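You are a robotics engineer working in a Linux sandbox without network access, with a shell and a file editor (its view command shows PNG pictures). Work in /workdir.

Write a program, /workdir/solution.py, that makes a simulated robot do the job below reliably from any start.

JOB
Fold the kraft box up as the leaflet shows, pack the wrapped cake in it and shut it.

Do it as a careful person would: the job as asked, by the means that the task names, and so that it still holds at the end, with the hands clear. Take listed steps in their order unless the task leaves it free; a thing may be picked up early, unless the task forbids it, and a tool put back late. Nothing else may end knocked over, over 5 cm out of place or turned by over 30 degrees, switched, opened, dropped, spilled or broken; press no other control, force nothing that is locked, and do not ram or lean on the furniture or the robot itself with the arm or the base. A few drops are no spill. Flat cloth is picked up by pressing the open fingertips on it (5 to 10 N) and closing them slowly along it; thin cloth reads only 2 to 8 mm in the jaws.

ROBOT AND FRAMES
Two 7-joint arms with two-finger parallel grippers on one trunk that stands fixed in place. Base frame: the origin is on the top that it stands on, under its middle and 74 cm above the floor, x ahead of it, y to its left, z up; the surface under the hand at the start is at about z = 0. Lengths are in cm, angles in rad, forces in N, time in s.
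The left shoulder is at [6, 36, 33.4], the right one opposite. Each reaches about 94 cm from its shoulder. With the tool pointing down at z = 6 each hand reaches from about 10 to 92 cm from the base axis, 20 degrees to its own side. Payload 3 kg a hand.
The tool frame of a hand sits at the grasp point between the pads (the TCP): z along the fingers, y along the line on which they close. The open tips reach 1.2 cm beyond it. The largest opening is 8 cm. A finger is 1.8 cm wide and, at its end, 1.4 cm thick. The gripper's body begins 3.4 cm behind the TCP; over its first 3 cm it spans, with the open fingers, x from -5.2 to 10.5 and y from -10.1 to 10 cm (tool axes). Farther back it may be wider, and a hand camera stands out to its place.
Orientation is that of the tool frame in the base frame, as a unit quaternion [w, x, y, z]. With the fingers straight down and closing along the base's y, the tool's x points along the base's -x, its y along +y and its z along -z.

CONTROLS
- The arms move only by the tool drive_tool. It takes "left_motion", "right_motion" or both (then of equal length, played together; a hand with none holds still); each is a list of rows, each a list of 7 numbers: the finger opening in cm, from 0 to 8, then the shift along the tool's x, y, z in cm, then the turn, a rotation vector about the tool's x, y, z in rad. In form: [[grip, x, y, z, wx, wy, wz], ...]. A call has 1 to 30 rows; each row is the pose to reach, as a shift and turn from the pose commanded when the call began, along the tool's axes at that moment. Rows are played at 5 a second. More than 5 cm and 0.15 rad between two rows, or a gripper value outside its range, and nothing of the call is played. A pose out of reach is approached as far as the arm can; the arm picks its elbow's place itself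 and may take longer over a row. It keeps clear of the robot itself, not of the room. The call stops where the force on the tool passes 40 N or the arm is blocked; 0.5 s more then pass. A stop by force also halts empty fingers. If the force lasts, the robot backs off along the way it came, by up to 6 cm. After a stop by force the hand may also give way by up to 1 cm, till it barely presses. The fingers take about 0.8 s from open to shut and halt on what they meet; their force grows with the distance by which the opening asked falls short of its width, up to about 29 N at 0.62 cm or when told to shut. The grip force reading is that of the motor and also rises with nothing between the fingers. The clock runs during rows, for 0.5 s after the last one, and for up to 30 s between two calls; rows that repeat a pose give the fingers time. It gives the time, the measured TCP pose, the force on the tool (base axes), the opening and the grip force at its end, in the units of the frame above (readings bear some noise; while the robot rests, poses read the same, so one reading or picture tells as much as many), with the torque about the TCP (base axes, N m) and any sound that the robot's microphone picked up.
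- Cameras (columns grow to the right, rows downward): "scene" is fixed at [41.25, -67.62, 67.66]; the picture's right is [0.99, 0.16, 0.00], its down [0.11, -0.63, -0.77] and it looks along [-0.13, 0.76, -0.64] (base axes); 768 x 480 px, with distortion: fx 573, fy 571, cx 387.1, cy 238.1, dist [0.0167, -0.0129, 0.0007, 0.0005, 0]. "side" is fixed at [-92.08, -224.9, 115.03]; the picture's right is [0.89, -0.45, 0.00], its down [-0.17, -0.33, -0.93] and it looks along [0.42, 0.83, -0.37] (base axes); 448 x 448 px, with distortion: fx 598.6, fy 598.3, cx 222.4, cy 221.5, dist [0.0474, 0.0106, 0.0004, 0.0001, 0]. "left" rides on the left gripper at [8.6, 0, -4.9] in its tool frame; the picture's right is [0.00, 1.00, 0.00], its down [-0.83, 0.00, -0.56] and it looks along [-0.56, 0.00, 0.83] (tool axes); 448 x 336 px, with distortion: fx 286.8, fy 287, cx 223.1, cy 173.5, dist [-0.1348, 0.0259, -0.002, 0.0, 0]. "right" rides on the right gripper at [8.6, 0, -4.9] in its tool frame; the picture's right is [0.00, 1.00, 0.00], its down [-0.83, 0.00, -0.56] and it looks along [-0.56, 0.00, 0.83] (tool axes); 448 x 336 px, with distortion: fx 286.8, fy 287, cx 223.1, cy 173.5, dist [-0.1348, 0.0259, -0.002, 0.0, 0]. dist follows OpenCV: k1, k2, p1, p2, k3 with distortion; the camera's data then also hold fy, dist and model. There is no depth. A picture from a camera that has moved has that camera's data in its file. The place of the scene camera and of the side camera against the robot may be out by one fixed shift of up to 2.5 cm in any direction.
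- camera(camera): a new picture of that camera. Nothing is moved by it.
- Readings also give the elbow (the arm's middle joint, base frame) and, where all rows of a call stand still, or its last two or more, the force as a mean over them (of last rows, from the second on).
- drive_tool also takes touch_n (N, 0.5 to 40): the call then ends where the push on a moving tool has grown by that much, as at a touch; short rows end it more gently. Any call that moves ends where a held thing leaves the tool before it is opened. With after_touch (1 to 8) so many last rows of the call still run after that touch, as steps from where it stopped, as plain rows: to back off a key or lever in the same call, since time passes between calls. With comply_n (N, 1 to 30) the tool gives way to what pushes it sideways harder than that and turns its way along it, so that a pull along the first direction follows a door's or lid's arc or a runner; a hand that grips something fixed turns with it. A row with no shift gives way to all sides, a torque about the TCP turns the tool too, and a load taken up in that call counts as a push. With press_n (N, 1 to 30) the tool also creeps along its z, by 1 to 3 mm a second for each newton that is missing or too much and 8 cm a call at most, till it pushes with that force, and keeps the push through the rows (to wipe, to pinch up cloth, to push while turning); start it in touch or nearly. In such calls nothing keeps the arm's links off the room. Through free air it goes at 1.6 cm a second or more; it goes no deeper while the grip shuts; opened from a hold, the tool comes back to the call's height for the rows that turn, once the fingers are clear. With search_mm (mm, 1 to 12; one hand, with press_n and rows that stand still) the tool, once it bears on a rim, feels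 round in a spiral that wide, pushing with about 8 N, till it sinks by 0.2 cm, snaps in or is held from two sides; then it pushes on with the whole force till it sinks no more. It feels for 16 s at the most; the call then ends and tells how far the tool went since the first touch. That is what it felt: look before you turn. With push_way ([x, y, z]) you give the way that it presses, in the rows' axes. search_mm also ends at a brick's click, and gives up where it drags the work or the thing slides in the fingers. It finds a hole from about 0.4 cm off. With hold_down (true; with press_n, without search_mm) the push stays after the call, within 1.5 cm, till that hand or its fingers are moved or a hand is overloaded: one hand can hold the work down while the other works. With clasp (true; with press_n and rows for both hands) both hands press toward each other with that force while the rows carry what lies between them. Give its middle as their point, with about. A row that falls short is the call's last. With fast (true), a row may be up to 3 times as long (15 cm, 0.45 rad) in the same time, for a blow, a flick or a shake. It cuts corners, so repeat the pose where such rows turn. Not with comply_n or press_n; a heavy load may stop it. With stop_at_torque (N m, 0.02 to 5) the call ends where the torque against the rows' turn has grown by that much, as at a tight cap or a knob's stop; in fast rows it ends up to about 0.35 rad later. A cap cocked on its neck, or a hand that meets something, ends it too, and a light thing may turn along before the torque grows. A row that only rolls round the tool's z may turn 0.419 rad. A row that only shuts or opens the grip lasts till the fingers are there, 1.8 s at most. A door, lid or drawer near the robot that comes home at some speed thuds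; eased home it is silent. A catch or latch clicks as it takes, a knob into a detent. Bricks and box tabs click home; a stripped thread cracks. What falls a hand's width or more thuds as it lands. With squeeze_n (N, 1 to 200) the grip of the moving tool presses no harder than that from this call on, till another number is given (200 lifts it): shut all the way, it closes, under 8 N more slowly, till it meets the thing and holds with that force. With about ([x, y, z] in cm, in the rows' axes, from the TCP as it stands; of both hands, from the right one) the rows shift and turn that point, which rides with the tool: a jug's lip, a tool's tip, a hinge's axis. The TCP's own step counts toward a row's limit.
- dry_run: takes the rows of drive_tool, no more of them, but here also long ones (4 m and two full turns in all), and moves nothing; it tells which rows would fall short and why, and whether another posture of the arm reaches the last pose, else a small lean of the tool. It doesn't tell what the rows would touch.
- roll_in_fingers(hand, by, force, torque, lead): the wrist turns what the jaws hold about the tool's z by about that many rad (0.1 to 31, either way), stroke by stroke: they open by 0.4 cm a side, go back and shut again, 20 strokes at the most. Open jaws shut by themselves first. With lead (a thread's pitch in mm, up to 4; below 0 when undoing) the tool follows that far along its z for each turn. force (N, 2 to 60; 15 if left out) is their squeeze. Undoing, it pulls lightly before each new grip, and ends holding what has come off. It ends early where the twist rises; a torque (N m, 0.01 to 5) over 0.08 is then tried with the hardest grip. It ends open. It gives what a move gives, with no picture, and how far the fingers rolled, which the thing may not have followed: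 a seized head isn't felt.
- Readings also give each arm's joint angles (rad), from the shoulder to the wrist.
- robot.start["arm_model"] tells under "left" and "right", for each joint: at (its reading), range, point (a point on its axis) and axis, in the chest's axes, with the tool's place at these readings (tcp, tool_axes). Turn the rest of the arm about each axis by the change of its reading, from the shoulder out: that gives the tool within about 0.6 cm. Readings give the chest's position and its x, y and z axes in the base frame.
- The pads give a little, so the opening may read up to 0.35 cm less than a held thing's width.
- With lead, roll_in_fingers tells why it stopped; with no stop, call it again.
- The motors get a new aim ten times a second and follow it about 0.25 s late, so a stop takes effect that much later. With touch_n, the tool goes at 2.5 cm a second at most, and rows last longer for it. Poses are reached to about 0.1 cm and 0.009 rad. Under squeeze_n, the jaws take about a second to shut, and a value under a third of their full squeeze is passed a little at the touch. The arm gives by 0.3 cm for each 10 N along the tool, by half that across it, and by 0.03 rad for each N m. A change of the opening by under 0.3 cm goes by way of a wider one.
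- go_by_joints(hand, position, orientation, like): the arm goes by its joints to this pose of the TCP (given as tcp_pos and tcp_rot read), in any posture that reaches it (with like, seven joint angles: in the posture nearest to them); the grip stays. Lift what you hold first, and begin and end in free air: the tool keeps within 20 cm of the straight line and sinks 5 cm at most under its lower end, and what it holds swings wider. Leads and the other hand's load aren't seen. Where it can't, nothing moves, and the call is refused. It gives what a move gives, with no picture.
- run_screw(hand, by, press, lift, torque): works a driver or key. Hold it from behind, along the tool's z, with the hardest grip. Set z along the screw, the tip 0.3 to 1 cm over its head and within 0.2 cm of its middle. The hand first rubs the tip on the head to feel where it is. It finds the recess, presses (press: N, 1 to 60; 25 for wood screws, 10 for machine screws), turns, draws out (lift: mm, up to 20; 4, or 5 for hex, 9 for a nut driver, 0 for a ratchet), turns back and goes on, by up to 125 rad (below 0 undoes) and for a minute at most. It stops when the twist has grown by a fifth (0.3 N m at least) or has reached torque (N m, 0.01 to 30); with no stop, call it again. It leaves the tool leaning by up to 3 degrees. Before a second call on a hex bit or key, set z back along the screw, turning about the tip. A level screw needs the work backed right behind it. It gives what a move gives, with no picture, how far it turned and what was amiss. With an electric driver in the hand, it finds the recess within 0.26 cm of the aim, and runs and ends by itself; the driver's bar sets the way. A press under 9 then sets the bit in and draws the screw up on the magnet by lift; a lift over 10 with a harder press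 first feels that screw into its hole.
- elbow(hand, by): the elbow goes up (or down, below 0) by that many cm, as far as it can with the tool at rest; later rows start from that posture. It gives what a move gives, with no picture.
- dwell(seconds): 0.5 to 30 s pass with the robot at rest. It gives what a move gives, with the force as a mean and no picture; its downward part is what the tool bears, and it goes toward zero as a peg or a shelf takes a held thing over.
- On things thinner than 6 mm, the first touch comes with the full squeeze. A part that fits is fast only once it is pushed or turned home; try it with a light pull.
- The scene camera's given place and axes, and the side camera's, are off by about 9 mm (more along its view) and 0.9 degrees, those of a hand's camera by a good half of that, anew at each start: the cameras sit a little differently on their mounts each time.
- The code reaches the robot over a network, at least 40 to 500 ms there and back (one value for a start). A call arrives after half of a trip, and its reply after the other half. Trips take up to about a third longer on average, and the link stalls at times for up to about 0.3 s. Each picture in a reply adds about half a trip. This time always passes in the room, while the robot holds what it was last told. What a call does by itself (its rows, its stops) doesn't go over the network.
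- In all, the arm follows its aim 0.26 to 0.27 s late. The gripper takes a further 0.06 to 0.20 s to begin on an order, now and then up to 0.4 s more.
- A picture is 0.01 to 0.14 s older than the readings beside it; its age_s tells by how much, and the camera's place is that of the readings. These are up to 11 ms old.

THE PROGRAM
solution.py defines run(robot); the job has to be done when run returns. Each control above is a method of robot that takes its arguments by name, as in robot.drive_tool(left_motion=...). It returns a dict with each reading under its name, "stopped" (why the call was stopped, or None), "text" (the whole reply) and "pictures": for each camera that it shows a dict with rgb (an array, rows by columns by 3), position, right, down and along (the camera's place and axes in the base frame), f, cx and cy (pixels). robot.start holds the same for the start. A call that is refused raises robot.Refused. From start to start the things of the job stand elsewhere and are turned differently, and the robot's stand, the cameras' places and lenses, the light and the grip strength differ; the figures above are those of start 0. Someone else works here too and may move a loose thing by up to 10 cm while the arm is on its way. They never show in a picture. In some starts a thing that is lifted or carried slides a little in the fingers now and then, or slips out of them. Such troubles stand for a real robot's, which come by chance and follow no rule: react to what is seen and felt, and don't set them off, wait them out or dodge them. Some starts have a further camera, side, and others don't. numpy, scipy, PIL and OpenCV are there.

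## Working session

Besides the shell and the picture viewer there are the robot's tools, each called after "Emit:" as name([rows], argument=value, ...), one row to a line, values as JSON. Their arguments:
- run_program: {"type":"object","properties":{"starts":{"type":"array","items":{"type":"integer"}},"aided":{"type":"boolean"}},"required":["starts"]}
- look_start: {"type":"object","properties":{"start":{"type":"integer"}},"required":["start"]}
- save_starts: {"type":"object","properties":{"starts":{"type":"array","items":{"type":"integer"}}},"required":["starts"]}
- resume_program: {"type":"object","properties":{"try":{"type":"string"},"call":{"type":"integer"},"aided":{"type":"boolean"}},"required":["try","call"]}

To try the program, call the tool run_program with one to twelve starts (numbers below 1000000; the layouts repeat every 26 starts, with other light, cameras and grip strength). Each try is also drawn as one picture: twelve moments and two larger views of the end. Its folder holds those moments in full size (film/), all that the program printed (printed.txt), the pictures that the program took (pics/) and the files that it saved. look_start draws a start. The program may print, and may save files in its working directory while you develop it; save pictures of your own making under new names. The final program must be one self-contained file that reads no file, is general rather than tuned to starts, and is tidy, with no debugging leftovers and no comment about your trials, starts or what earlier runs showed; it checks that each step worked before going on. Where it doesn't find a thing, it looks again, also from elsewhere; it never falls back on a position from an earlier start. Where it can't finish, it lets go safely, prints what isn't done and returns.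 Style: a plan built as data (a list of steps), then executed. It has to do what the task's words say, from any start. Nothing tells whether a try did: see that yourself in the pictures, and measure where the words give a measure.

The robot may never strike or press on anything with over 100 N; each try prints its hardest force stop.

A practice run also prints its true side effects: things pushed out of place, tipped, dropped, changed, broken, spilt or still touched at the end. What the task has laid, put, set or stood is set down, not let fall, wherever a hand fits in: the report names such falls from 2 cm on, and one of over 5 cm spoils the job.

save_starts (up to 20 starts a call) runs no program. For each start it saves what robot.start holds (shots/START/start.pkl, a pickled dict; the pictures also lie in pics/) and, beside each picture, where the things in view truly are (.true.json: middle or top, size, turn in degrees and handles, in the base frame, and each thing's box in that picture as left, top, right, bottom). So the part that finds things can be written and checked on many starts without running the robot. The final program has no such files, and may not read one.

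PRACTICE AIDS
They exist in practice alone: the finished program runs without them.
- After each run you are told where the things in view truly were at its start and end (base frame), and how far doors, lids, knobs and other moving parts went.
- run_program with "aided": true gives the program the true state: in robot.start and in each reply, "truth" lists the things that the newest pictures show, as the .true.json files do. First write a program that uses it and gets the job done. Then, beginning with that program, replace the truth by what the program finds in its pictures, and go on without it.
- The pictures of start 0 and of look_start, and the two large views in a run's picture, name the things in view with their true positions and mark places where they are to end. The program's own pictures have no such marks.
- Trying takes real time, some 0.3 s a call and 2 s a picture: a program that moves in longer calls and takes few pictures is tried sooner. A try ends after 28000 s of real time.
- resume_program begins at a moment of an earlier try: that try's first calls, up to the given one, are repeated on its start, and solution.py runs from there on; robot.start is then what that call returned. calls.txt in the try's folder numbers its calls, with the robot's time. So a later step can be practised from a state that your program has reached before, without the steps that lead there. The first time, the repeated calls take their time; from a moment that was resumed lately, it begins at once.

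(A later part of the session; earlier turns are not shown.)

```bash
cd /workdir && cat src/c_ops.py
```

```text
# ---------------------------------------------------------------- the folds, as data
# A fold is a list of moves in the box frame. A move is (kind, paths, options); paths gives each of the
# roles 'work' and 'hold' its waypoints (position, axes, opening).

TIP, FINGER_X, FINGER_Y = 1.23, 0.9, 1.45
BOTH = 1, -1
PINCHES = {'front': [(0, 0, 1), (0, 0, -1), (1, 30, 1), (-1, 30, 1)],
           'tuck': [(0, 0, 1), (0, 0, -1), (1, 25, 1), (-1, 25, 1), (1, 25, -1), (-1, 25, -1)]}
PRESSES = [(u, v, yaw) for u, v in ((0, 0), (0, 19), (0, -9.5), (12, 0), (-12, 0), (19.5, 0), (-19.5, 0))
           for yaw in (0, 90, 180, 270)]
# Ways to hold the blank down beside the working hand: turn, lean, side of the camera, sideways shift.
STAYS = sorted({(s * yaw, lean, flip, s * off) for s in BOTH for yaw, lean, flips, off in (
    (0, 10, BOTH, 0), (0, 25, BOTH, 0), (0, 40, [-1], 0), (30, 10, BOTH, 0), (30, 40, [-1], 0),
    (30, 40, [-1], -3.5), (55, 25, BOTH, 0), (55, 25, [1], -3.5)) for flip in flips})


def move(kind, options=None, **paths):
    return kind, {role: p if isinstance(p, list) else [p] for role, p in paths.items()}, options or {}


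def pause(seconds):
    return move('wait', dict(seconds=seconds))


def fold(moves, states, after, grasp=None, ground=(), mishaps=()):
    """states: the crease angles that the card passes through; after: those it ends with, or else mishaps;
    grasp: how the other hand holds the box meanwhile; ground: points that need the table under them."""
    return dict(moves=moves, states=states, after=after, grasp=grasp, mishaps=mishaps,
                ground=np.array([(u, v, 0) for u, v in [*rect(-6, 6, -4, 4), *ground]], float))


def rest(angle):
    """The angle that a crease springs back to."""
    return round(0.62 * (angle - 10))


def shifted(way, by, opening=None):
    return way[0] + by, way[1], way[2] if opening is None else opening


def backed(way, by, opening=None):
    return shifted(way, -by * way[1][:, 2], opening)


def on_panel(angles, name, point, z, x, opening=0):
    """A waypoint that is fixed to a panel; point, z and x are given as the blank lies flat."""
    R, t = hinged(angles)[name]
    return R @ point + t, R @ tool(z, x), opening


def chain(back, pitch, heading):
    """Crease angles from the slopes of the back wall, the lid and the tuck flap."""
    return {'back': back, 'lid': pitch - back, 'tuck': heading - pitch}


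def while_held(state, flap):
    if flap == 'front':
        return {'front': 90}
    if state.get('back', 0) < 30:
        return chain(0, 0, 68)
    return chain(84, 3, 68)


def pinch_way(angles, flap, end, lean, flip):
    """The jaws on a raised flap: at its middle, or toward one end and leaning away over it."""
    _, crease, way, _ = PANELS[flap]
    depth, off = (5.8 if end else 5.1, 5.5) if flap == 'front' else (5.1 if end else 4.7, 4.3)
    along = (end or 1) * EU
    return on_panel(angles, flap, crease + depth * way + end * off * EU, -sin(lean) * along - cos(lean) * way, flip * along)


def press_way(u, v, yaw):
    """An edge of the shut fingers on the flat card."""
    R = tool(-UP, vec(cos(yaw), sin(yaw), 0)) @ turn(rad(15) * EU)
    return vec(u, v, CARD) - R @ vec(0, FINGER_Y, TIP), R, 0


def grasp_way(state, grasp):
    return press_way(*grasp) if grasp in PRESSES else pinch_way(while_held(state, grasp[0]), *grasp)


def pinch_path(state, grasp):
    """The waypoints from a free flap to the flap as it is held; the first has the jaws at a slant that they can take."""
    flap, held = grasp[0], while_held(state, grasp[0])
    free = {name: state.get(name, 0) for name in held}
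    slope = sum(free.values())
    near = {**free, flap: free[flap] + np.clip(slope, 62, 105) - slope}
    path = [pinch_way({n: near[n] + k * (held[n] - near[n]) for n in held}, *grasp) for k in np.linspace(0, 1, 5)]
    return [(pinch_way(free, *grasp)[0], *path[0][1:]), *path]


def hand_gap(way, points):
    """Gap between the body of a hand and raised points of the card."""
    centres, points = way[0] + HAND[2:, :3] @ way[1].T, points[points[:, 2] > 1]
    return (cKDTree(points).query(centres)[0] - HAND[2:, 3]).min()


def rolled(way, side, angle, pivot):
    """A waypoint that rides on the box as its one side is lifted about a line pivot cm toward the other."""
    R, at = turn(-side * rad(angle) * EV), -side * pivot * EU
    return at + R @ (way[0] - at), R @ way[1], way[2]


def nose_on(angles, name, along, flip):
    """Gives the waypoints that put the side of the shut fingers behind a flap, r cm from its crease."""
    parent, crease, way, _ = PANELS[name]
    Rp, tp = hinged(angles)[parent]

    def nose(angle, r, lean=22, lift=0.0):
        R = tool(-sin(lean) * way - cos(lean) * UP, flip * way)
        corner = (r * cos(angle) + 0.1 * sin(angle)) * way + (r * sin(angle) - 0.1 * cos(angle) + lift) * UP
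        return Rp @ (crease + along + corner - R @ vec(-flip * FINGER_X, 0, TIP)) + tp, Rp @ R, 0

    return nose


def jaws_at(way, flip, point, across, lean, opening):
    """Jaws that close along way and lean out along it; point lies on the line of their tips, across cm beyond its middle."""
    z, y = -sin(lean) * way - cos(lean) * UP, cos(lean) * way - sin(lean) * UP
    return point - TIP * z - across * y, tool(z, flip * np.cross(way, UP)), opening


def astride(way, flip, near, far):
    """Jaws that have one fingertip on each of two points."""
    lean = np.degrees(np.arctan2(near[2] - far[2], (far - near) @ way))
    return jaws_at(way, flip, (near + far) / 2, 0, lean, norm(far - near))


def leave(nose, angle):
    return move('go', work=[nose(a, 4.5) for a in np.linspace(angle - 20, angle / 2 - 15, 4)] + [nose(angle / 2 - 5, 11, 10)])


def lift_flap(state, name, share, flip, how):
    """Hold the blank down; catch the edge of a flap with the side of the fingers and push the flap upright."""
    _, crease, way, _ = PANELS[name]
    edge, goal, along = (WALL, 105, 6 * share) if name == 'front' else (TUCK, 112, 4.4 * share)
    hold_turn, hold_lean, hold_flip, off = how
    off *= -way[1]
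    if state.get(name, 0) > 35 or abs(along + off) > 6.1:
        return None
    nose, away = nose_on({}, name, along * EU, flip), yawed(rad(hold_turn)) @ -way
    R = tool(-sin(hold_lean) * away - cos(hold_lean) * UP, hold_flip * away)
    stay = crease + (along + off) * EU - 11.2 * way + CARD * UP - R @ vec(hold_flip * FINGER_X, 0, TIP), R, 4
    catch = [move('enter', work=nose(0, edge + 1.5, lift=10))] if state.get(name, 0) > 10 else [
        move('enter', work=nose(0, edge + 0.6, 0, 7)),
        move('settle', work=[nose(0, edge + 0.5, 0, 0.6), nose(0, edge + 0.4, 0, 0.06)]),
        move('go', dict(step=0.3), work=nose(0, edge - 0.5, 0, 0.06)),
        move('go', work=[nose(a, edge - 0.5, 0, 0.06) for a in np.linspace(7, 42, 6)]),
        move('go', work=nose(0, edge + 1.5, 10, 5))]
    over = [nose(a, np.interp(a, [9, 50, 100], [edge - 0.6, edge - 2, 3.8])) for a in np.linspace(9, goal, goal // 7)]
    moves = [move('enter', hold=shifted(stay, 7 * UP)), move('press', dict(force=27), hold=stay), *catch,
             move('go', work=[nose(9, edge + 1.2), *over]), pause(4), leave(nose, goal), move('go', hold=shifted(stay, 8 * UP))]
    states = [{**state, name: a} for a in (0, 45, 90, goal)]
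    if hand_gap(stay, card_points(*states[1:])) > 0.8:
        return fold(moves, states[:3], {name: rest(goal)}, None, [(crease + k * way)[:2] for k in (3, -12)], [{name: 22}])


def raise_walls(state, pinch, along, flip):
    """Fold the front wall flat and hold the base by it; push the lid up to it by the tuck flap, so the back wall folds."""
    grasp, nose = ('tuck', *pinch), nose_on({}, 'front', along * EU, flip)

    def tuck(back, pitch, heading):
        return pinch_way(chain(back, pitch, heading), *grasp)

    def taut(angle):
        return shifted(tuck(angle, angle, 56 + 0.6 * angle), vec(0, 0.7, 0.5 * sin(angle)))

    over = [(b, max(b - 136, -12), 62) for b in (60, 75, 90, 105, 120, 130, 138)]
    moves = [
        move('enter', work=nose(30, WALL + 0.8, 3, 7)),
        move('go', work=[nose(30, WALL + 0.8, 3), *(nose(a, 5, max(3, (a - 84) / 3)) for a in np.linspace(60, 150, 10))]),
        move('bear', dict(force=13), work=[]),
        move('go', dict(step=2.5), hold=[taut(a) for a in (3, 3, 3, 10, 20, 30, 40, 50, 60, 70)]),
        pause(4),
        move('go', dict(step=4.9), hold=[*map(taut, (60, 50, 40, 30, 20, 12)), tuck(27, 1, 58)]),
        move('go', dict(step=1), hold=tuck(45, -12, 60)),
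        move('go', dict(step=1.5), hold=[tuck(*k) for k in over]),
        pause(5),
        move('go', hold=[tuck(b, 3, 68) for b in (120, 105, 84)]),
        move('lift', work=[]),
        move('go', work=[nose(a, 4.5, (a - 80) / 3) for a in (145, 120, 95, 80)] + [nose(85, 11, 0)])]
    front = {'front': 95, **{('front ear', s): -35 for s in BOTH}}
    after = {**front, **chain(66, -11, 49)}
    states = [state, {**state, 'front': 90, **chain(70, 70, 98)}, {**state, **after}]
    if state.get('back', 0) < 50:
        return fold(moves, states, after, grasp, [(0, 6)], [front, {**front, **chain(25, -15, 48)}, after])


def turn_ear(state, pinch, wall, s, flip):
    """Take an ear between the fingers from above and turn it well past square."""
    name, w = (wall + ' ear', s), 1 if wall == 'back' else -1
    now = state.get(name, 0)

    def fork(angle, opening=0, lift=0):
        point = vec(s * (EAR_U + 4.2), w * (HALF_V + 5.4 + lift), 0)
        return on_panel({wall: 88, name: angle}, name, point, -w * EV, flip * s * EU, opening)

    moves = [
        move('go', hold=pinch_way(chain(87, 3, 68), 'tuck', *pinch)),
        move('enter', work=fork(now, 5, 8)),
        move('go', work=fork(now, 5)),
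        move('pinch', dict(force=10), work=fork(now)),
        move('carry', work=[fork(a) for a in np.linspace(now, 140, 10)[1:]]),
        pause(5),
        move('go', work=[fork(a) for a in (125, 110, 95, 82)] + [fork(82, 2.5)] * 3 + [fork(82, 2.5, 6)])]
    if now < 65 and state.get(('outer', s), 0) < 80:
        return fold(moves, [{**state, **while_held(state, 'tuck')}], {name: 81}, ('tuck', *pinch), mishaps=[{name: 35}])


def roll_side(state, pinch, s, flip):
    """Tip the box to get under a side's three panels, curl them over the ears and squeeze the inner wall home."""
    def at(u, z):
        return vec(s * u, 0, z)

    def inner(outer, heading, r):
        mid = (outer + heading) / 2
        return at(HALF_U + WALL * cos(outer) + TOP * cos(mid) + r * cos(heading) + 0.1 * sin(heading),
                  0.1 + WALL * sin(outer) + TOP * sin(mid) + r * sin(heading) - 0.1 * cos(heading))

    def vee(outer, heading, r, height):
        return astride(s * EU, flip, inner(outer, heading, r), at(HALF_U + height * cos(outer) + 0.1, 0.1 + height * sin(outer)))

    jaws = partial(jaws_at, s * EU, flip)
    grasp = ('tuck', *pinch)
    stay = pinch_way(chain(83, 22, 75), *grasp)
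    lifts = [(8, jaws(at(21, 3.5), 4, 30, 8)), (4, jaws(at(20.6, 5), 4, 30, 8)), (0, jaws(inner(24, 42, 5.2), 4, 28, 8))]
    curl = [jaws(inner(o, h, 5), g / 2, 25, g) for o, h, g in ((36, 62, 8), (48, 84, 7), (60, 108, 6), (72, 132, 5), (82, 155, 4))]
    again = [jaws(inner(o, h, 5), -3.5 - FINGER_Y, 40, 7) for o, h in ((45, 85), (58, 110), (68, 132))]
    squeeze = [vee(*k) for k in ((76, 152, 4.5, 5.7), (85, 180, 4.3, 5), (89, 210, 4.3, 4), (90, 240, 4.3, 3.3), (90, 258, 4.3, 3.1))]
    home = jaws(at(HALF_U - TOP / 2, 3.2), 0, 0, 0.72)
    behind = [jaws(at(20, 15), -5, 35, 7), jaws(at(19, 10), -5, 40, 7)]
    scoop = [
        move('go', hold=[stay, rolled(stay, s, 10, 11)]),
        move('travel', work=jaws(at(26.5, 9), 4, 30, 8)),
        move('settle', work=jaws(at(24.5, 4.5), 4, 30, 8)),
        move('go', dict(step=1.5), work=[jaws(at(23, 1.6), 4, 30, 8), jaws(at(21.1, 1.6), 4, 30, 8)]),
        move('go', dict(step=1.5), work=[w for _, w in lifts], hold=[rolled(stay, s, a, 11) for a, _ in lifts]),
        *[move('go', dict(step=1.5), work=w) for w in curl],
        pause(2),
        move('go', work=[curl[-2], curl[-3], jaws(at(17, 11), 3.5, 25, 7), jaws(at(19, 16), 3.5, 30, 7), *behind])]
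    moves = [
        *(scoop if state.get(('outer', s), 0) < 35 else [move('go', hold=stay), move('travel', work=behind[1])]),
        *[move('go', dict(step=1.5), work=w) for w in again],
        *[move('go', dict(step=1), work=w) for w in squeeze],
        move('click', work=home),
        move('go', work=[shifted(home, 0, 3), shifted(home, 0, 3), shifted(home, 9 * UP, 3)]),
        move('go', hold=grasp_way(state, grasp))]
    held = {**state, **while_held(state, 'tuck')}
    shut = {'back': 85, 'lid': -85, 'front': 85, **{(name, s): 90 for name in ('outer', 'top', 'inner', 'front ear', 'back ear')}}
    mishaps = [dict(zip([('outer', s), ('top', s), ('inner', s)], angles))
               for angles in ((20, 8, 3), (48, 22, 5), (58, 25, 40), (79, 65, 110))]
    if state.get(('outer', s), 0) < 80:
        states = [held, {**held, ('outer', s): 10}, {**held, ('outer', s): 40, ('top', s): 15}]
        return fold(moves, states, shut, grasp, mishaps=mishaps)


def fold_wing(state, pinch, s, flip):
    """Hold the lid out level by the tuck flap, and push a wing so far over that it springs back to square."""
    held, name = {**state, **while_held(state, 'tuck')}, ('wing', s)
    nose = nose_on(held, name, 17.3 * EV, flip)
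    over = [nose(a, 4.2, np.interp(a, [30, 90, 160], [45, 25, 19])) for a in np.linspace(-20, 160, 16)]
    under = [nose(a, r, 45) for a, r in ((-25, WING + 2.5), (-35, WING + 0.7), (-38, 5.3))]
    moves = [move('enter', work=nose(0, WING + 2.5, 45, 4)), move('go', dict(step=2), work=under + over),
             pause(4), leave(nose, 160)]
    if state.get(name, 0) < 85:
        return fold(moves, [held, {**held, name: 90}], {name: 93}, ('tuck', *pinch), mishaps=[{name: 45}])


def cake_grip(along, flip, lean=0, askew=0):
    """The jaws across the cake, in the cake's frame."""
    return vec(0, along, CAKE_GRIP), yawed(rad(askew)) @ tool(-UP, flip * EV) @ turn(rad(lean) * EV), 8


def lower_cake(state, flip):
    """Set the cake down in the middle of the box."""
    grip = vec(0, 0.1, CARD + CAKE_GRIP), tool(-UP, flip * EU), 0
    moves = [move('travel', work=shifted(grip, 9.5 * UP)), move('set down', work=shifted(grip, 0, 6.6)),
             move('go', work=shifted(grip, 11 * UP, 6.6))]
    if 'cake' not in state:
        return fold(moves, [state], {'cake': 1})


def shut_lid(state, flip):
    """Swing the lid up by its tuck flap; then ride it down between the jaws, which bend the flap in behind the front wall."""
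    def out(angle):
        return vec(0, cos(angle), sin(angle))

    def on_lid(pitch, from_end):
        return vec(0, HALF_V, 0.1) + WALL * out(85) + (LID - from_end) * out(pitch) + 0.1 * out(pitch - 90)

    def on_tuck(pitch, bend, r, off=0.0):
        return on_lid(pitch, 0) - 0.1 * out(pitch - 90) + r * out(pitch + bend) + (0.1 + off) * out(pitch + bend - 90)

    def shove(pitch, bend, r, lean):
        off = FINGER_Y / 2 * abs(sin(pitch + bend + lean))
        return jaws_at(EV, flip, on_tuck(pitch, bend, r, off), -4 - FINGER_Y / 2, lean, 8)

    def ride(pitch, bend, from_end, r):
        return astride(EV, flip, on_tuck(pitch, bend, r), on_lid(pitch, from_end))

    def push(pitch, from_end, lean):
        return jaws_at(EV, flip, on_lid(pitch, from_end), 4, lean, 8)

    def slowly(*ways):
        return [move('go', dict(step=0.7), work=list(ways))]

    swing = [shove(p, 57 + p / 10, np.interp(p, [0, 70, 106], [3.8, 4.3, 5.6]), max(25, 40 - p / 3)) for p in range(2, 107, 13)]
    behind = shifted(swing[0], 2.5 * EV)
    moves = [
        move('enter', work=backed(behind, 7)),
        move('go', work=behind),
        *slowly(*swing),
        *slowly(*(ride(*k) for k in ((114, 70, 3.4, 5.2), (120, 82, 4.2, 5.3), (125, 96, 4.6, 5.3), (129, 109, 4.8, 5.3)))),
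        pause(3),
        *slowly(*(ride(pitch, 109, 4.8, 5.3) for pitch in (135, 141, 146))),
        *slowly(ride(153, 107, 5.5, 4.1)),
        *slowly(*(push(*k) for k in ((158, 6, -6), (165, 5.5, 0), (172, 4, 0)))),
        move('touch', dict(force=6), work=push(184, 3, 0)),
        pause(8),
        move('go', work=shifted(push(180, 3, 0), 9 * UP))]
    after = {'lid': 95, 'tuck': 85}
    if state['back'] + state['lid'] < 170:
        states = [state, {**state, 'lid': 5}, {**state, **after}]
        return fold(moves, states, after, mishaps=[{'lid': angle} for angle in (-40, 0, 35, 65)])


def above_table(job):
    ways = [way for _, paths, _ in job['moves'] for path in paths.values() for way in path]
    return min((p[2] + HAND[2:, :3] @ R[2] - HAND[2:, 3]).min() for p, R, _ in ways) > 0


def variants(build, state, *choices):
    return [dict(job, choice=c) for c in product(*choices) if (job := build(state, *c)) and above_table(job)]
```

```bash
cd /workdir && cat src/d_plan.py src/e_rig.py
```

```text
# ---------------------------------------------------------------- where and how to work

AMPLE, SCANT = 2.2, -0.5
SHELF_DEPTH, SHELF_HEIGHT = 24, 74


def park_way(hand):
    return vec(32, 48 * SIDE[hand], 36), tool(-UP, -EU), 8


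def grasps_in(state):
    """The ways to hold the box: by an upright flap, else by pressing on it."""
    return [(flap, *way) for flap, ways in PINCHES.items() if state.get(flap, 0) > 35 for way in ways] or PRESSES


def can_slide(state, grasp):
    """The loaded box is too heavy to be led by its lid."""
    return grasp[0] == 'front' or 'cake' not in state


def key_frames(moves, first):
    """The pairs of hand poses that a fold passes through, the most different first; a parked hand is left out."""
    now, frames = dict(first), []
    for _, paths, _ in moves:
        for ways in zip(*paths.values()):
            now.update(zip(paths, ways))
            frames.append(dict(now))
    marks = np.array([[np.r_[f[r][0], 12 * f[r][1].ravel()] if r in f else np.full(12, 99.0) for r in ('work', 'hold')]
                      for f in frames])
    chosen, far = [], norm(marks - marks[0], axis=-1).max(-1) % 200 + 1e3
    while far.max() > 2.5:
        chosen.append(far.argmax())
        far = np.minimum(far, norm(marks - marks[chosen[-1]], axis=-1).max(-1))
    return [frames[i] for i in chosen]


class Room:
    """What stands about on the table, and how much room that leaves to the card and the arms (cm)."""

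    def __init__(self, low=(-44, -66), high=(58, 66), edges=None, things=()):
        """low, high: the walls; edges: the table's along x, once it has been seen; things: name -> (place, size)."""
        self.low, self.high, self.edges, self.things = vec(*low), vec(*high), edges, dict(things)
        self.parked = {h: posture(h, *park_way(h)[:2])[2] for h in SIDE}

    def without_cake(self):
        return Room(self.low, self.high, self.edges, {k: v for k, v in self.things.items() if k != 'cake'})

    def things_gap(self, P):
        """Distance of points to the walls, a shelf along them and the things; an unseen table may bear tall things anywhere."""
        x, y = (np.minimum(P[..., i] - self.low[i], self.high[i] - P[..., i]) for i in (0, 1))
        d = np.minimum(np.minimum(x, y), np.maximum(x - SHELF_DEPTH, SHELF_HEIGHT - P[..., 2]))
        for name, (place, size) in self.things.items():
            d = np.minimum(d, block_gap(P, place, size, sloped=name == 'leaflet'))
        return d if self.edges else np.minimum(d, P[..., 2] - LEAFLET[2])

    def on_table(self, places, points):
        x = placed(places, points)[..., 0]
        return np.minimum(x.min(-1) - self.edges[0], self.edges[1] - x.max(-1))

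    def card_room(self, places, points):
        room = np.empty(len(places))
        for i in range(0, len(places), 2000):
            P = placed(places[i:i + 2000], points)
            room[i:i + 2000] = np.minimum(self.things_gap(P).min(-1), body_gap(P[:, points[:, 2] > 0.5]).min(-1, initial=99) + 0.5)
        return 0.6 + 0.8 * room

    def arm_room(self, hand, p, R):
        q, spare, S = posture(hand, p, R)
        gap = (np.minimum(body_gap(S, SIDE[hand]), self.things_gap(S)) - RADII)[..., :-2].min(-1)
        return np.minimum(spare, gap), S, q

    def frame_room(self, places, ways):
        """Room for hands whose waypoints are given in the box frame; a hand without one is parked."""
        room, spheres = np.full(len(places), np.inf), dict(self.parked)
        for hand, (p, R, _) in ways.items():
            mine, spheres[hand], _ = self.arm_room(hand, *posed(places, p, R))
            room = np.minimum(room, mine)
        live = room > -1
        left, right = (S[live] if S.ndim == 3 else S for S in spheres.values())
        room[live] = np.minimum(room[live], arm_gap(left, right, RADII + SWAY))
        return room

    def entry_room(self, places, state, hand, grasp):
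        """Room for a hand on its way into a grasp."""
        first = press_way(*grasp) if grasp in PRESSES else pinch_path(state, grasp)[0]
        return np.minimum(*(self.arm_room(hand, *posed(places, *way[:2]))[0] for way in (first, backed(first, 7))))

    def exit_room(self, places, state):
        """Room for the best of the grasps by which the box could be moved on."""
        return np.max([np.minimum(self.frame_room(places, {hand: grasp_way(state, grasp)}),
                                  self.entry_room(places, state, hand, grasp))
                       for hand, grasp in product(SIDE, grasps_in(state)) if can_slide(state, grasp)], 0)

    def fold_room(self, places, room, job, worker, state, least=SCANT):
        """Room for a fold at each place; room is what the card alone has there."""
        hands = {'work': worker, 'hold': OTHER[worker]}
        room = np.minimum(room, self.on_table(places, job['ground']))
        for frame in key_frames(job['moves'], {'hold': grasp_way(state, job['grasp'])} if job['grasp'] else {}):
            live = np.flatnonzero(room > least)
            if len(live):
                ways = {hands[role]: way for role, way in frame.items()}
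                room[live] = np.minimum(room[live], self.frame_room(places[live], ways))
        return room


def shortfall(room):
    return np.maximum(AMPLE - room, 0) ** 2


class Routes:
    """The cheapest ways to slide the card from its place to any other, with changes of grasp."""

    def __init__(self, room, place, state, held, shunned=()):
        """held: the present grasp; shunned: grasps and folds that have failed."""
        self.room, self.state, self.shunned, self.flat = room, state, shunned, grasps_in(state) == PRESSES
        self.points = card_points(state)
        self.grasps = list(product(SIDE, grasps_in(state)))
        self.least = min(0.3, self.card_room(place[None])[0] - 0.7)
        steps = np.arange(-4, 41, 2.0) + place[0] % 2, np.arange(-31, 31, 2.0) + (place[1] + 1) % 2
        grid = np.stack(np.meshgrid(*steps, place[2] + rad(np.arange(0, 10 if self.flat else 360, 10)), indexing='ij'), -1)
        self.places = grid.reshape(-1, 3)
        self.start = np.argmin(norm(self.places - place, axis=1))
        self.places[self.start] = place
        n, card = len(self.places), self.card_room(self.places)
        live = np.flatnonzero(card > self.least)
        index = np.arange(n).reshape(grid.shape[:3])
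        a = np.r_[index[1:].ravel(), index[:, 1:].ravel(), index.ravel()]
        b = np.r_[index[:-1].ravel(), index[:, :-1].ravel(), np.roll(index, 1, 2).ravel()]
        rows, columns, costs = [], [], []
        for k, grasp in enumerate(self.grasps, 1):
            arm = np.full(n, -np.inf)
            arm[live] = self.grasp_room(self.places[live], grasp)
            good, cost = arm > 0.3, 0.2 + 0.1 * shortfall(np.maximum(np.minimum(arm, card), -5))
            link, takes = good[a] & good[b] & can_slide(state, grasp[1]), np.flatnonzero(good)
            takes = takes[room.entry_room(self.places[takes], state, *grasp) > 0]
            rows += [k * n + a[link], takes]
            columns += [k * n + b[link], k * n + takes]
            costs += [(cost[a] + cost[b])[link] / 2, 3 + 5 * cost[takes] + 15 * shunned.count(grasp)]
        graph = sparse.csr_matrix((np.concatenate(costs), (np.concatenate(rows), np.concatenate(columns))),
                                  shape=(n * (len(self.grasps) + 1),) * 2)
        first = self.start + (n * (1 + self.grasps.index(held)) if held in self.grasps else 0)
        cost, self.before = dijkstra(graph, False, first, return_predecessors=True)
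        self.cost = cost.reshape(-1, n)

    def card_room(self, places):
        ground = np.pad(rect(-3, 3, -3, 9 if self.flat else 3), ((0, 0), (0, 1)))
        return np.minimum(self.room.card_room(places, self.points), self.room.on_table(places, ground))

    def grasp_room(self, places, grasp):
        way = grasp_way(self.state, grasp[1])
        room = self.room.frame_room(places, {grasp[0]: way})
        return np.minimum(room, self.room.on_table(places, way[0][None]) - 4) if self.flat else room

    def layer(self, grasp):
        return 1 + self.grasps.index(grasp) if grasp else 0

    def legs(self, goal, grasp):
        """The way to a place as a list of (grasp, places), with needless corners cut."""
        n, nodes = len(self.places), [self.layer(grasp) * len(self.places) + goal]
        while self.before[nodes[-1]] >= 0:
            nodes.append(self.before[nodes[-1]])
        return [(self.grasps[k - 1], self.straightened(self.grasps[k - 1], self.places[[i % n for i in run]]))
                for k, run in groupby(nodes[::-1], lambda i: i // n) if k]

    def straightened(self, grasp, places):
        def room(P):
            return np.minimum(self.card_room(P), self.grasp_room(P, grasp))

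        places[:, 2] = np.unwrap(places[:, 2])
        had, path, i = np.minimum(room(places), AMPLE), [places[:1]], 0
        while i < len(places) - 1:
            for j in range(len(places) - 1, i, -1):
                line = np.linspace(places[i], places[j], 2 + int(norm((places[j] - places[i]) * [1, 1, 16]) / 1.5))[1:]
                if j == i + 1 or room(line).min() > had[i:j + 1].min() - 0.2:
                    break
            path.append(line)
            i = j
        return np.concatenate(path)


def choose(routes, jobs, reluctance=1, workers=SIDE):
    """The variant of a fold, the working hand and the place that leave most room for least sliding about."""
    best, room, cards = (np.inf,), routes.room, {}
    reached = np.flatnonzero(np.isfinite(routes.cost).any(0))
    places = routes.places[reached]
    for job, worker in product(jobs, workers):
        key = repr(job['states'])
        if key not in cards:
            cards[key] = room.card_room(places, card_points(*job['states']))
            if 'cake' in job['after'] or routes.flat:
                cards[key] = np.minimum(cards[key], room.exit_room(places, {**routes.state, **job['after']}) - 1)
        grasp = (OTHER[worker], job['grasp']) if job['grasp'] else None
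        effort = reluctance * routes.cost[routes.layer(grasp), reached] + 15 * routes.shunned.count((worker, job['choice']))
        live = np.flatnonzero(effort + 6 * shortfall(cards[key]) < best[0])
        if len(live):
            spare = room.fold_room(places[live], cards[key][live], job, worker, routes.state)
            cost = np.where(spare > SCANT, effort[live] + 6 * shortfall(spare), np.inf)
            if cost.min() < best[0]:
                best = cost.min(), job, worker, grasp, reached[live[cost.argmin()]], spare[cost.argmin()]
    if len(best) == 1:
        raise Failed('there is no place with room for it')
    _, job, worker, grasp, goal, spare = best
    return job, worker, routes.legs(goal, grasp), spare


def detours(hand, ends, count, random):
    """Postures to pass through between two others: drawn back or up from either, and high over the way between."""
    share = np.r_[np.arange(count) % 2, random.random(count)][:, None]
    p, R, _ = forward(hand, ends[0] + share * (ends[1] - ends[0]))
    up = random.random((count, 1))
    p[:count] += random.uniform(2, 15, (count, 1)) * (up * UP - (1 - up) * R[:count, :, 2]) + random.normal(0, 1.5, (count, 3))
    p[count:] += random.normal(0, 10, (count, 3)) + 10 * UP
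    R[count::2] = yawed(random.uniform(-np.pi, np.pi, len(R[count::2]))) @ tool(-UP, EU)
    q = np.r_[posture(hand, p, R)[0], ends[np.arange(count) % 2] + random.normal(0, 0.25, (count, 7))]
    return q[spare_reach(q) > 0]


def clear_way(hand, ends, gaps, random, direct=True):
    """Postures from one end to the other, joined by straight runs in joint space that keep clear of everything.

    gaps(q) gives the arm's distance to each kind of obstacle; close to an end it may be as small as it is there."""
    def free(q):
        far = norm((q[:, None] - ends) * ARM_LEVER, axis=-1, keepdims=True)
        return (gaps(q) > np.minimum(want, (had - 0.2 + slope * far).min(1))).all(-1)

    had = gaps(ends)
    for want, slope, count in ((2.5, 0.15, 20), (2, 0.1, 50), (1.2, 0.05, 80), (0.6, 0.02, 120)):
        stops = detours(hand, ends, count, random)
        nodes, checked = np.r_[ends, stops[free(stops)]], set()
        lengths = norm((nodes[:, None] - nodes) * ARM_LEVER, axis=-1) + 20
        lengths[0, 1] = lengths[1, 0] = lengths[0, 1] * direct
        for _ in range(5 * count):
            before, path = dijkstra(lengths, indices=1, return_predecessors=True)[1], [0]
            while before[path[-1]] >= 0:
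                path.append(before[path[-1]])
            if len(path) == 1:
                break
            for i, j in zip(path, path[1:]):
                if (i, j) not in checked and not free(np.linspace(nodes[i], nodes[j], int(lengths[i, j] / 2))).all():
                    lengths[i, j] = lengths[j, i] = 0
                    break
                checked.add((i, j))
            else:
                return nodes[path]
    raise Blocked('there is no clear way for an arm')


def hops(hand, a, b):
    """Postures that cut a run in joint space into hops that take the tool little off the straight line."""
    p = forward(hand, np.linspace(a, b, 9))[0]
    if norm(p - np.linspace(p[0], p[-1], 9), axis=1).max() < 12 and p[:, 2].min() > p[[0, -1], 2].min() - 3.5:
        return [b]
    return hops(hand, a, (a + b) / 2) + hops(hand, (a + b) / 2, b)


def cake_room(room, card, hand, places, grip):
    """Room for a hand that has a grip on the cake, at each of the cake's places."""
    way = cake_grip(*grip)
    spare = np.minimum(*(room.frame_room(places, {hand: w}) for w in (way, backed(way, 5))))
    body = way[0] + HAND[2:, :3] @ way[1].T
    near = (card.query(placed(places, body))[0] - HAND[2:, 3]).min(-1)
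    return np.minimum(spare, np.minimum(near, (body[:, 2] - HAND[2:, 3]).min() + 0.5))


def best_grip(room, card, place, hands, slanted):
    """The grip that picks the cake up with most room; a slanted one will do only to shift it."""
    grips = product((0, 2, -2, 3.5, -3.5), BOTH, range(-36, 37, 9), (0, 20, -20)) if slanted else product([0], BOTH, [0], [0])
    options = []
    for hand, grip in product(hands, list(grips)):
        spare = cake_room(room, card, hand, place[None], grip)[0]
        options.append((6 * shortfall(spare) + grip[0] ** 2 / 3 + abs(grip[2]) / 20 + abs(grip[3]) / 8, spare, hand, grip))
    return min(options)[1:]


def resting_place(room, card, place, first, grip, second):
    """A free place where one hand can set the cake down from a slanted grip and a hand can take it upright."""
    steps = np.arange(-24, 25, 2.0), np.arange(-30, 31, 2.0), rad(np.arange(-90, 91, 15))
    shifts = np.stack(np.meshgrid(*steps), -1).reshape(-1, 3)
    rim = np.pad(around(rect(-4.2, 4.2, -6.3, 6.3), 3), ((0, 0), (0, 1)), constant_values=1)
    places = place + shifts
    P = placed(places, rim)
    free = np.minimum.reduce([room.things_gap(P), body_gap(P), card.query(P)[0] - 1.5]).min(-1)
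    free = np.minimum(free, room.on_table(places, rim))
    places, shifts, free = places[free > 1], shifts[free > 1], free[free > 1]
    upright = np.maximum(*(cake_room(room, card, second, places, (0, flip)) for flip in BOTH))
    spare = np.minimum.reduce([free, upright - 1, cake_room(room, card, first, places, grip)])
    if spare.max(initial=-1) < 0:
        raise Failed('there is no free place to take a new grip on the cake')
    return places[np.argmin(6 * shortfall(spare) + 0.1 * norm(shifts * [1, 1, 8], axis=1))]


# ---------------------------------------------------------------- driving the robot

class Rig:
    """The robot's controls, with absolute waypoints in the base frame."""

    def __init__(self, robot):
        self.robot, self.last, self.clicks = robot, robot.start, 0
        self.aim = {hand: self.measured(hand) for hand in SIDE}

    def call(self, control, **arguments):
        try:
            reply = getattr(self.robot, control)(**arguments)
        except self.robot.Refused as refusal:
            DEBUG.log('   refused', control, str(refusal)[:200])
            raise Refused(str(refusal)) from None
        if 'left_tcp_pos' in reply:
            self.last = reply
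        self.clicks += str(reply.get('heard', '')).count('click')
        DEBUG.reply(reply)
        return reply

    def reading(self, hand, name):
        return np.array(self.last[f'{hand}_{name}'], float)

    def measured(self, hand):
        R = Rotation.from_quat(np.roll(self.reading(hand, 'tcp_rot'), -1)).as_matrix()
        return self.reading(hand, 'tcp_pos'), R, float(np.clip(self.reading(hand, 'gripper_width'), 0, 8))

    def spheres(self, hand):
        return forward(hand, self.reading(hand, 'joint angles')[None])[2][0]

    def resync(self, hand):
        """Count further moves from where the hand really is."""
        self.aim[hand] = *self.measured(hand)[:2], self.aim[hand][2]

    def play(self, paths, step=4.0, **options):
        """Move hands through waypoints; tells whether they came to the end."""
        rows, at = {hand: [] for hand in paths}, {hand: self.aim[hand] for hand in paths}
        for ways in zip(*paths.values()):
            to = dict(zip(paths, ways))
            turns = {h: rotvec(at[h][1].T @ to[h][1]) for h in paths}
            n = max(1, *(int(np.ceil(max(norm(to[h][0] - at[h][0]) / step, norm(turns[h]) / 0.14) - 1e-6)) for h in paths))
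            for h in paths:
                (p, R, g), (q, _, G) = at[h], to[h]
                rows[h] += [(p + (q - p) * k, R @ turn(turns[h] * k), g + (G - g) * k) for k in np.arange(1, n + 1) / n]
            at = to
        done = 0
        while done < len(rows[h]):
            motions, part = {}, {hand: rows[hand][done:done + 30] for hand in paths}
            for hand in paths:
                p0, R0, _ = self.aim[hand]
                motions[hand + '_motion'] = [np.r_[np.clip(g, 0, 8), R0.T @ (p - p0), rotvec(R0.T @ R)].tolist()
                                             for p, R, g in part[hand]]
            reply = self.call('drive_tool', **motions, **options)
            self.aim.update({hand: part[hand][-1] for hand in paths})
            DEBUG.motion(self, motions, options)
            miss = max(norm(self.measured(hand)[0] - self.aim[hand][0]) for hand in paths)
            if not reply['stopped'] and ('out of reach' not in reply['text'] or miss < 0.3):
                done += 30
                continue
            for hand in paths:
                self.resync(hand)
            slipped = re.search(r'row (\d+).*left the tool', reply['stopped'] or '')
            if not slipped:
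                return False
            rest = {hand: rows[hand][done + int(slipped[1]) - 1:] for hand in paths}
            return self.play(rest, step, **options)
        return True

    def go(self, paths, **options):
        if not self.play(paths, **options):
            raise Failed('a hand was stopped on its way')

    def settle(self, hand, way):
        """Reach a waypoint in free air as exactly as the readings allow."""
        for _ in range(3):
            self.resync(hand)
            self.go({hand: [way, way]})
            miss = abs(self.measured(hand)[0] - way[0])
            if miss.max() < 0.05 and miss[2] < 0.025:
                break
        self.resync(hand)

    def jump(self, hand, q):
        """Go to a posture by the joints."""
        p, R, _ = forward(hand, q[None])
        reply = self.call('go_by_joints', hand=hand, position=p[0].tolist(), like=q.tolist(),
                          orientation=np.roll(Rotation.from_matrix(R[0]).as_quat(), 1).tolist())
        self.resync(hand)
        if reply['stopped']:
            raise Failed('an arm was stopped on its way')

    def mend_posture(self, hand):
        """Bring the elbow back to where the plans take it to be; the tool stays in its place."""
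        aim = self.aim[hand]
        q, spare, spheres = posture(hand, *aim[:2])
        if spare > 0 and norm(spheres - self.spheres(hand), axis=1).max() > 2:
            DEBUG.log('   mend %.1f' % norm(spheres - self.spheres(hand), axis=1).max(), (q - self.reading(hand, 'joint angles')).round(2))
            now = self.reading(hand, 'joint angles')
            if norm(forward(hand, ((now + q) / 2)[None])[0] - aim[0]) < 0.5:
                with suppress(Refused):
                    self.jump(hand, q)
```

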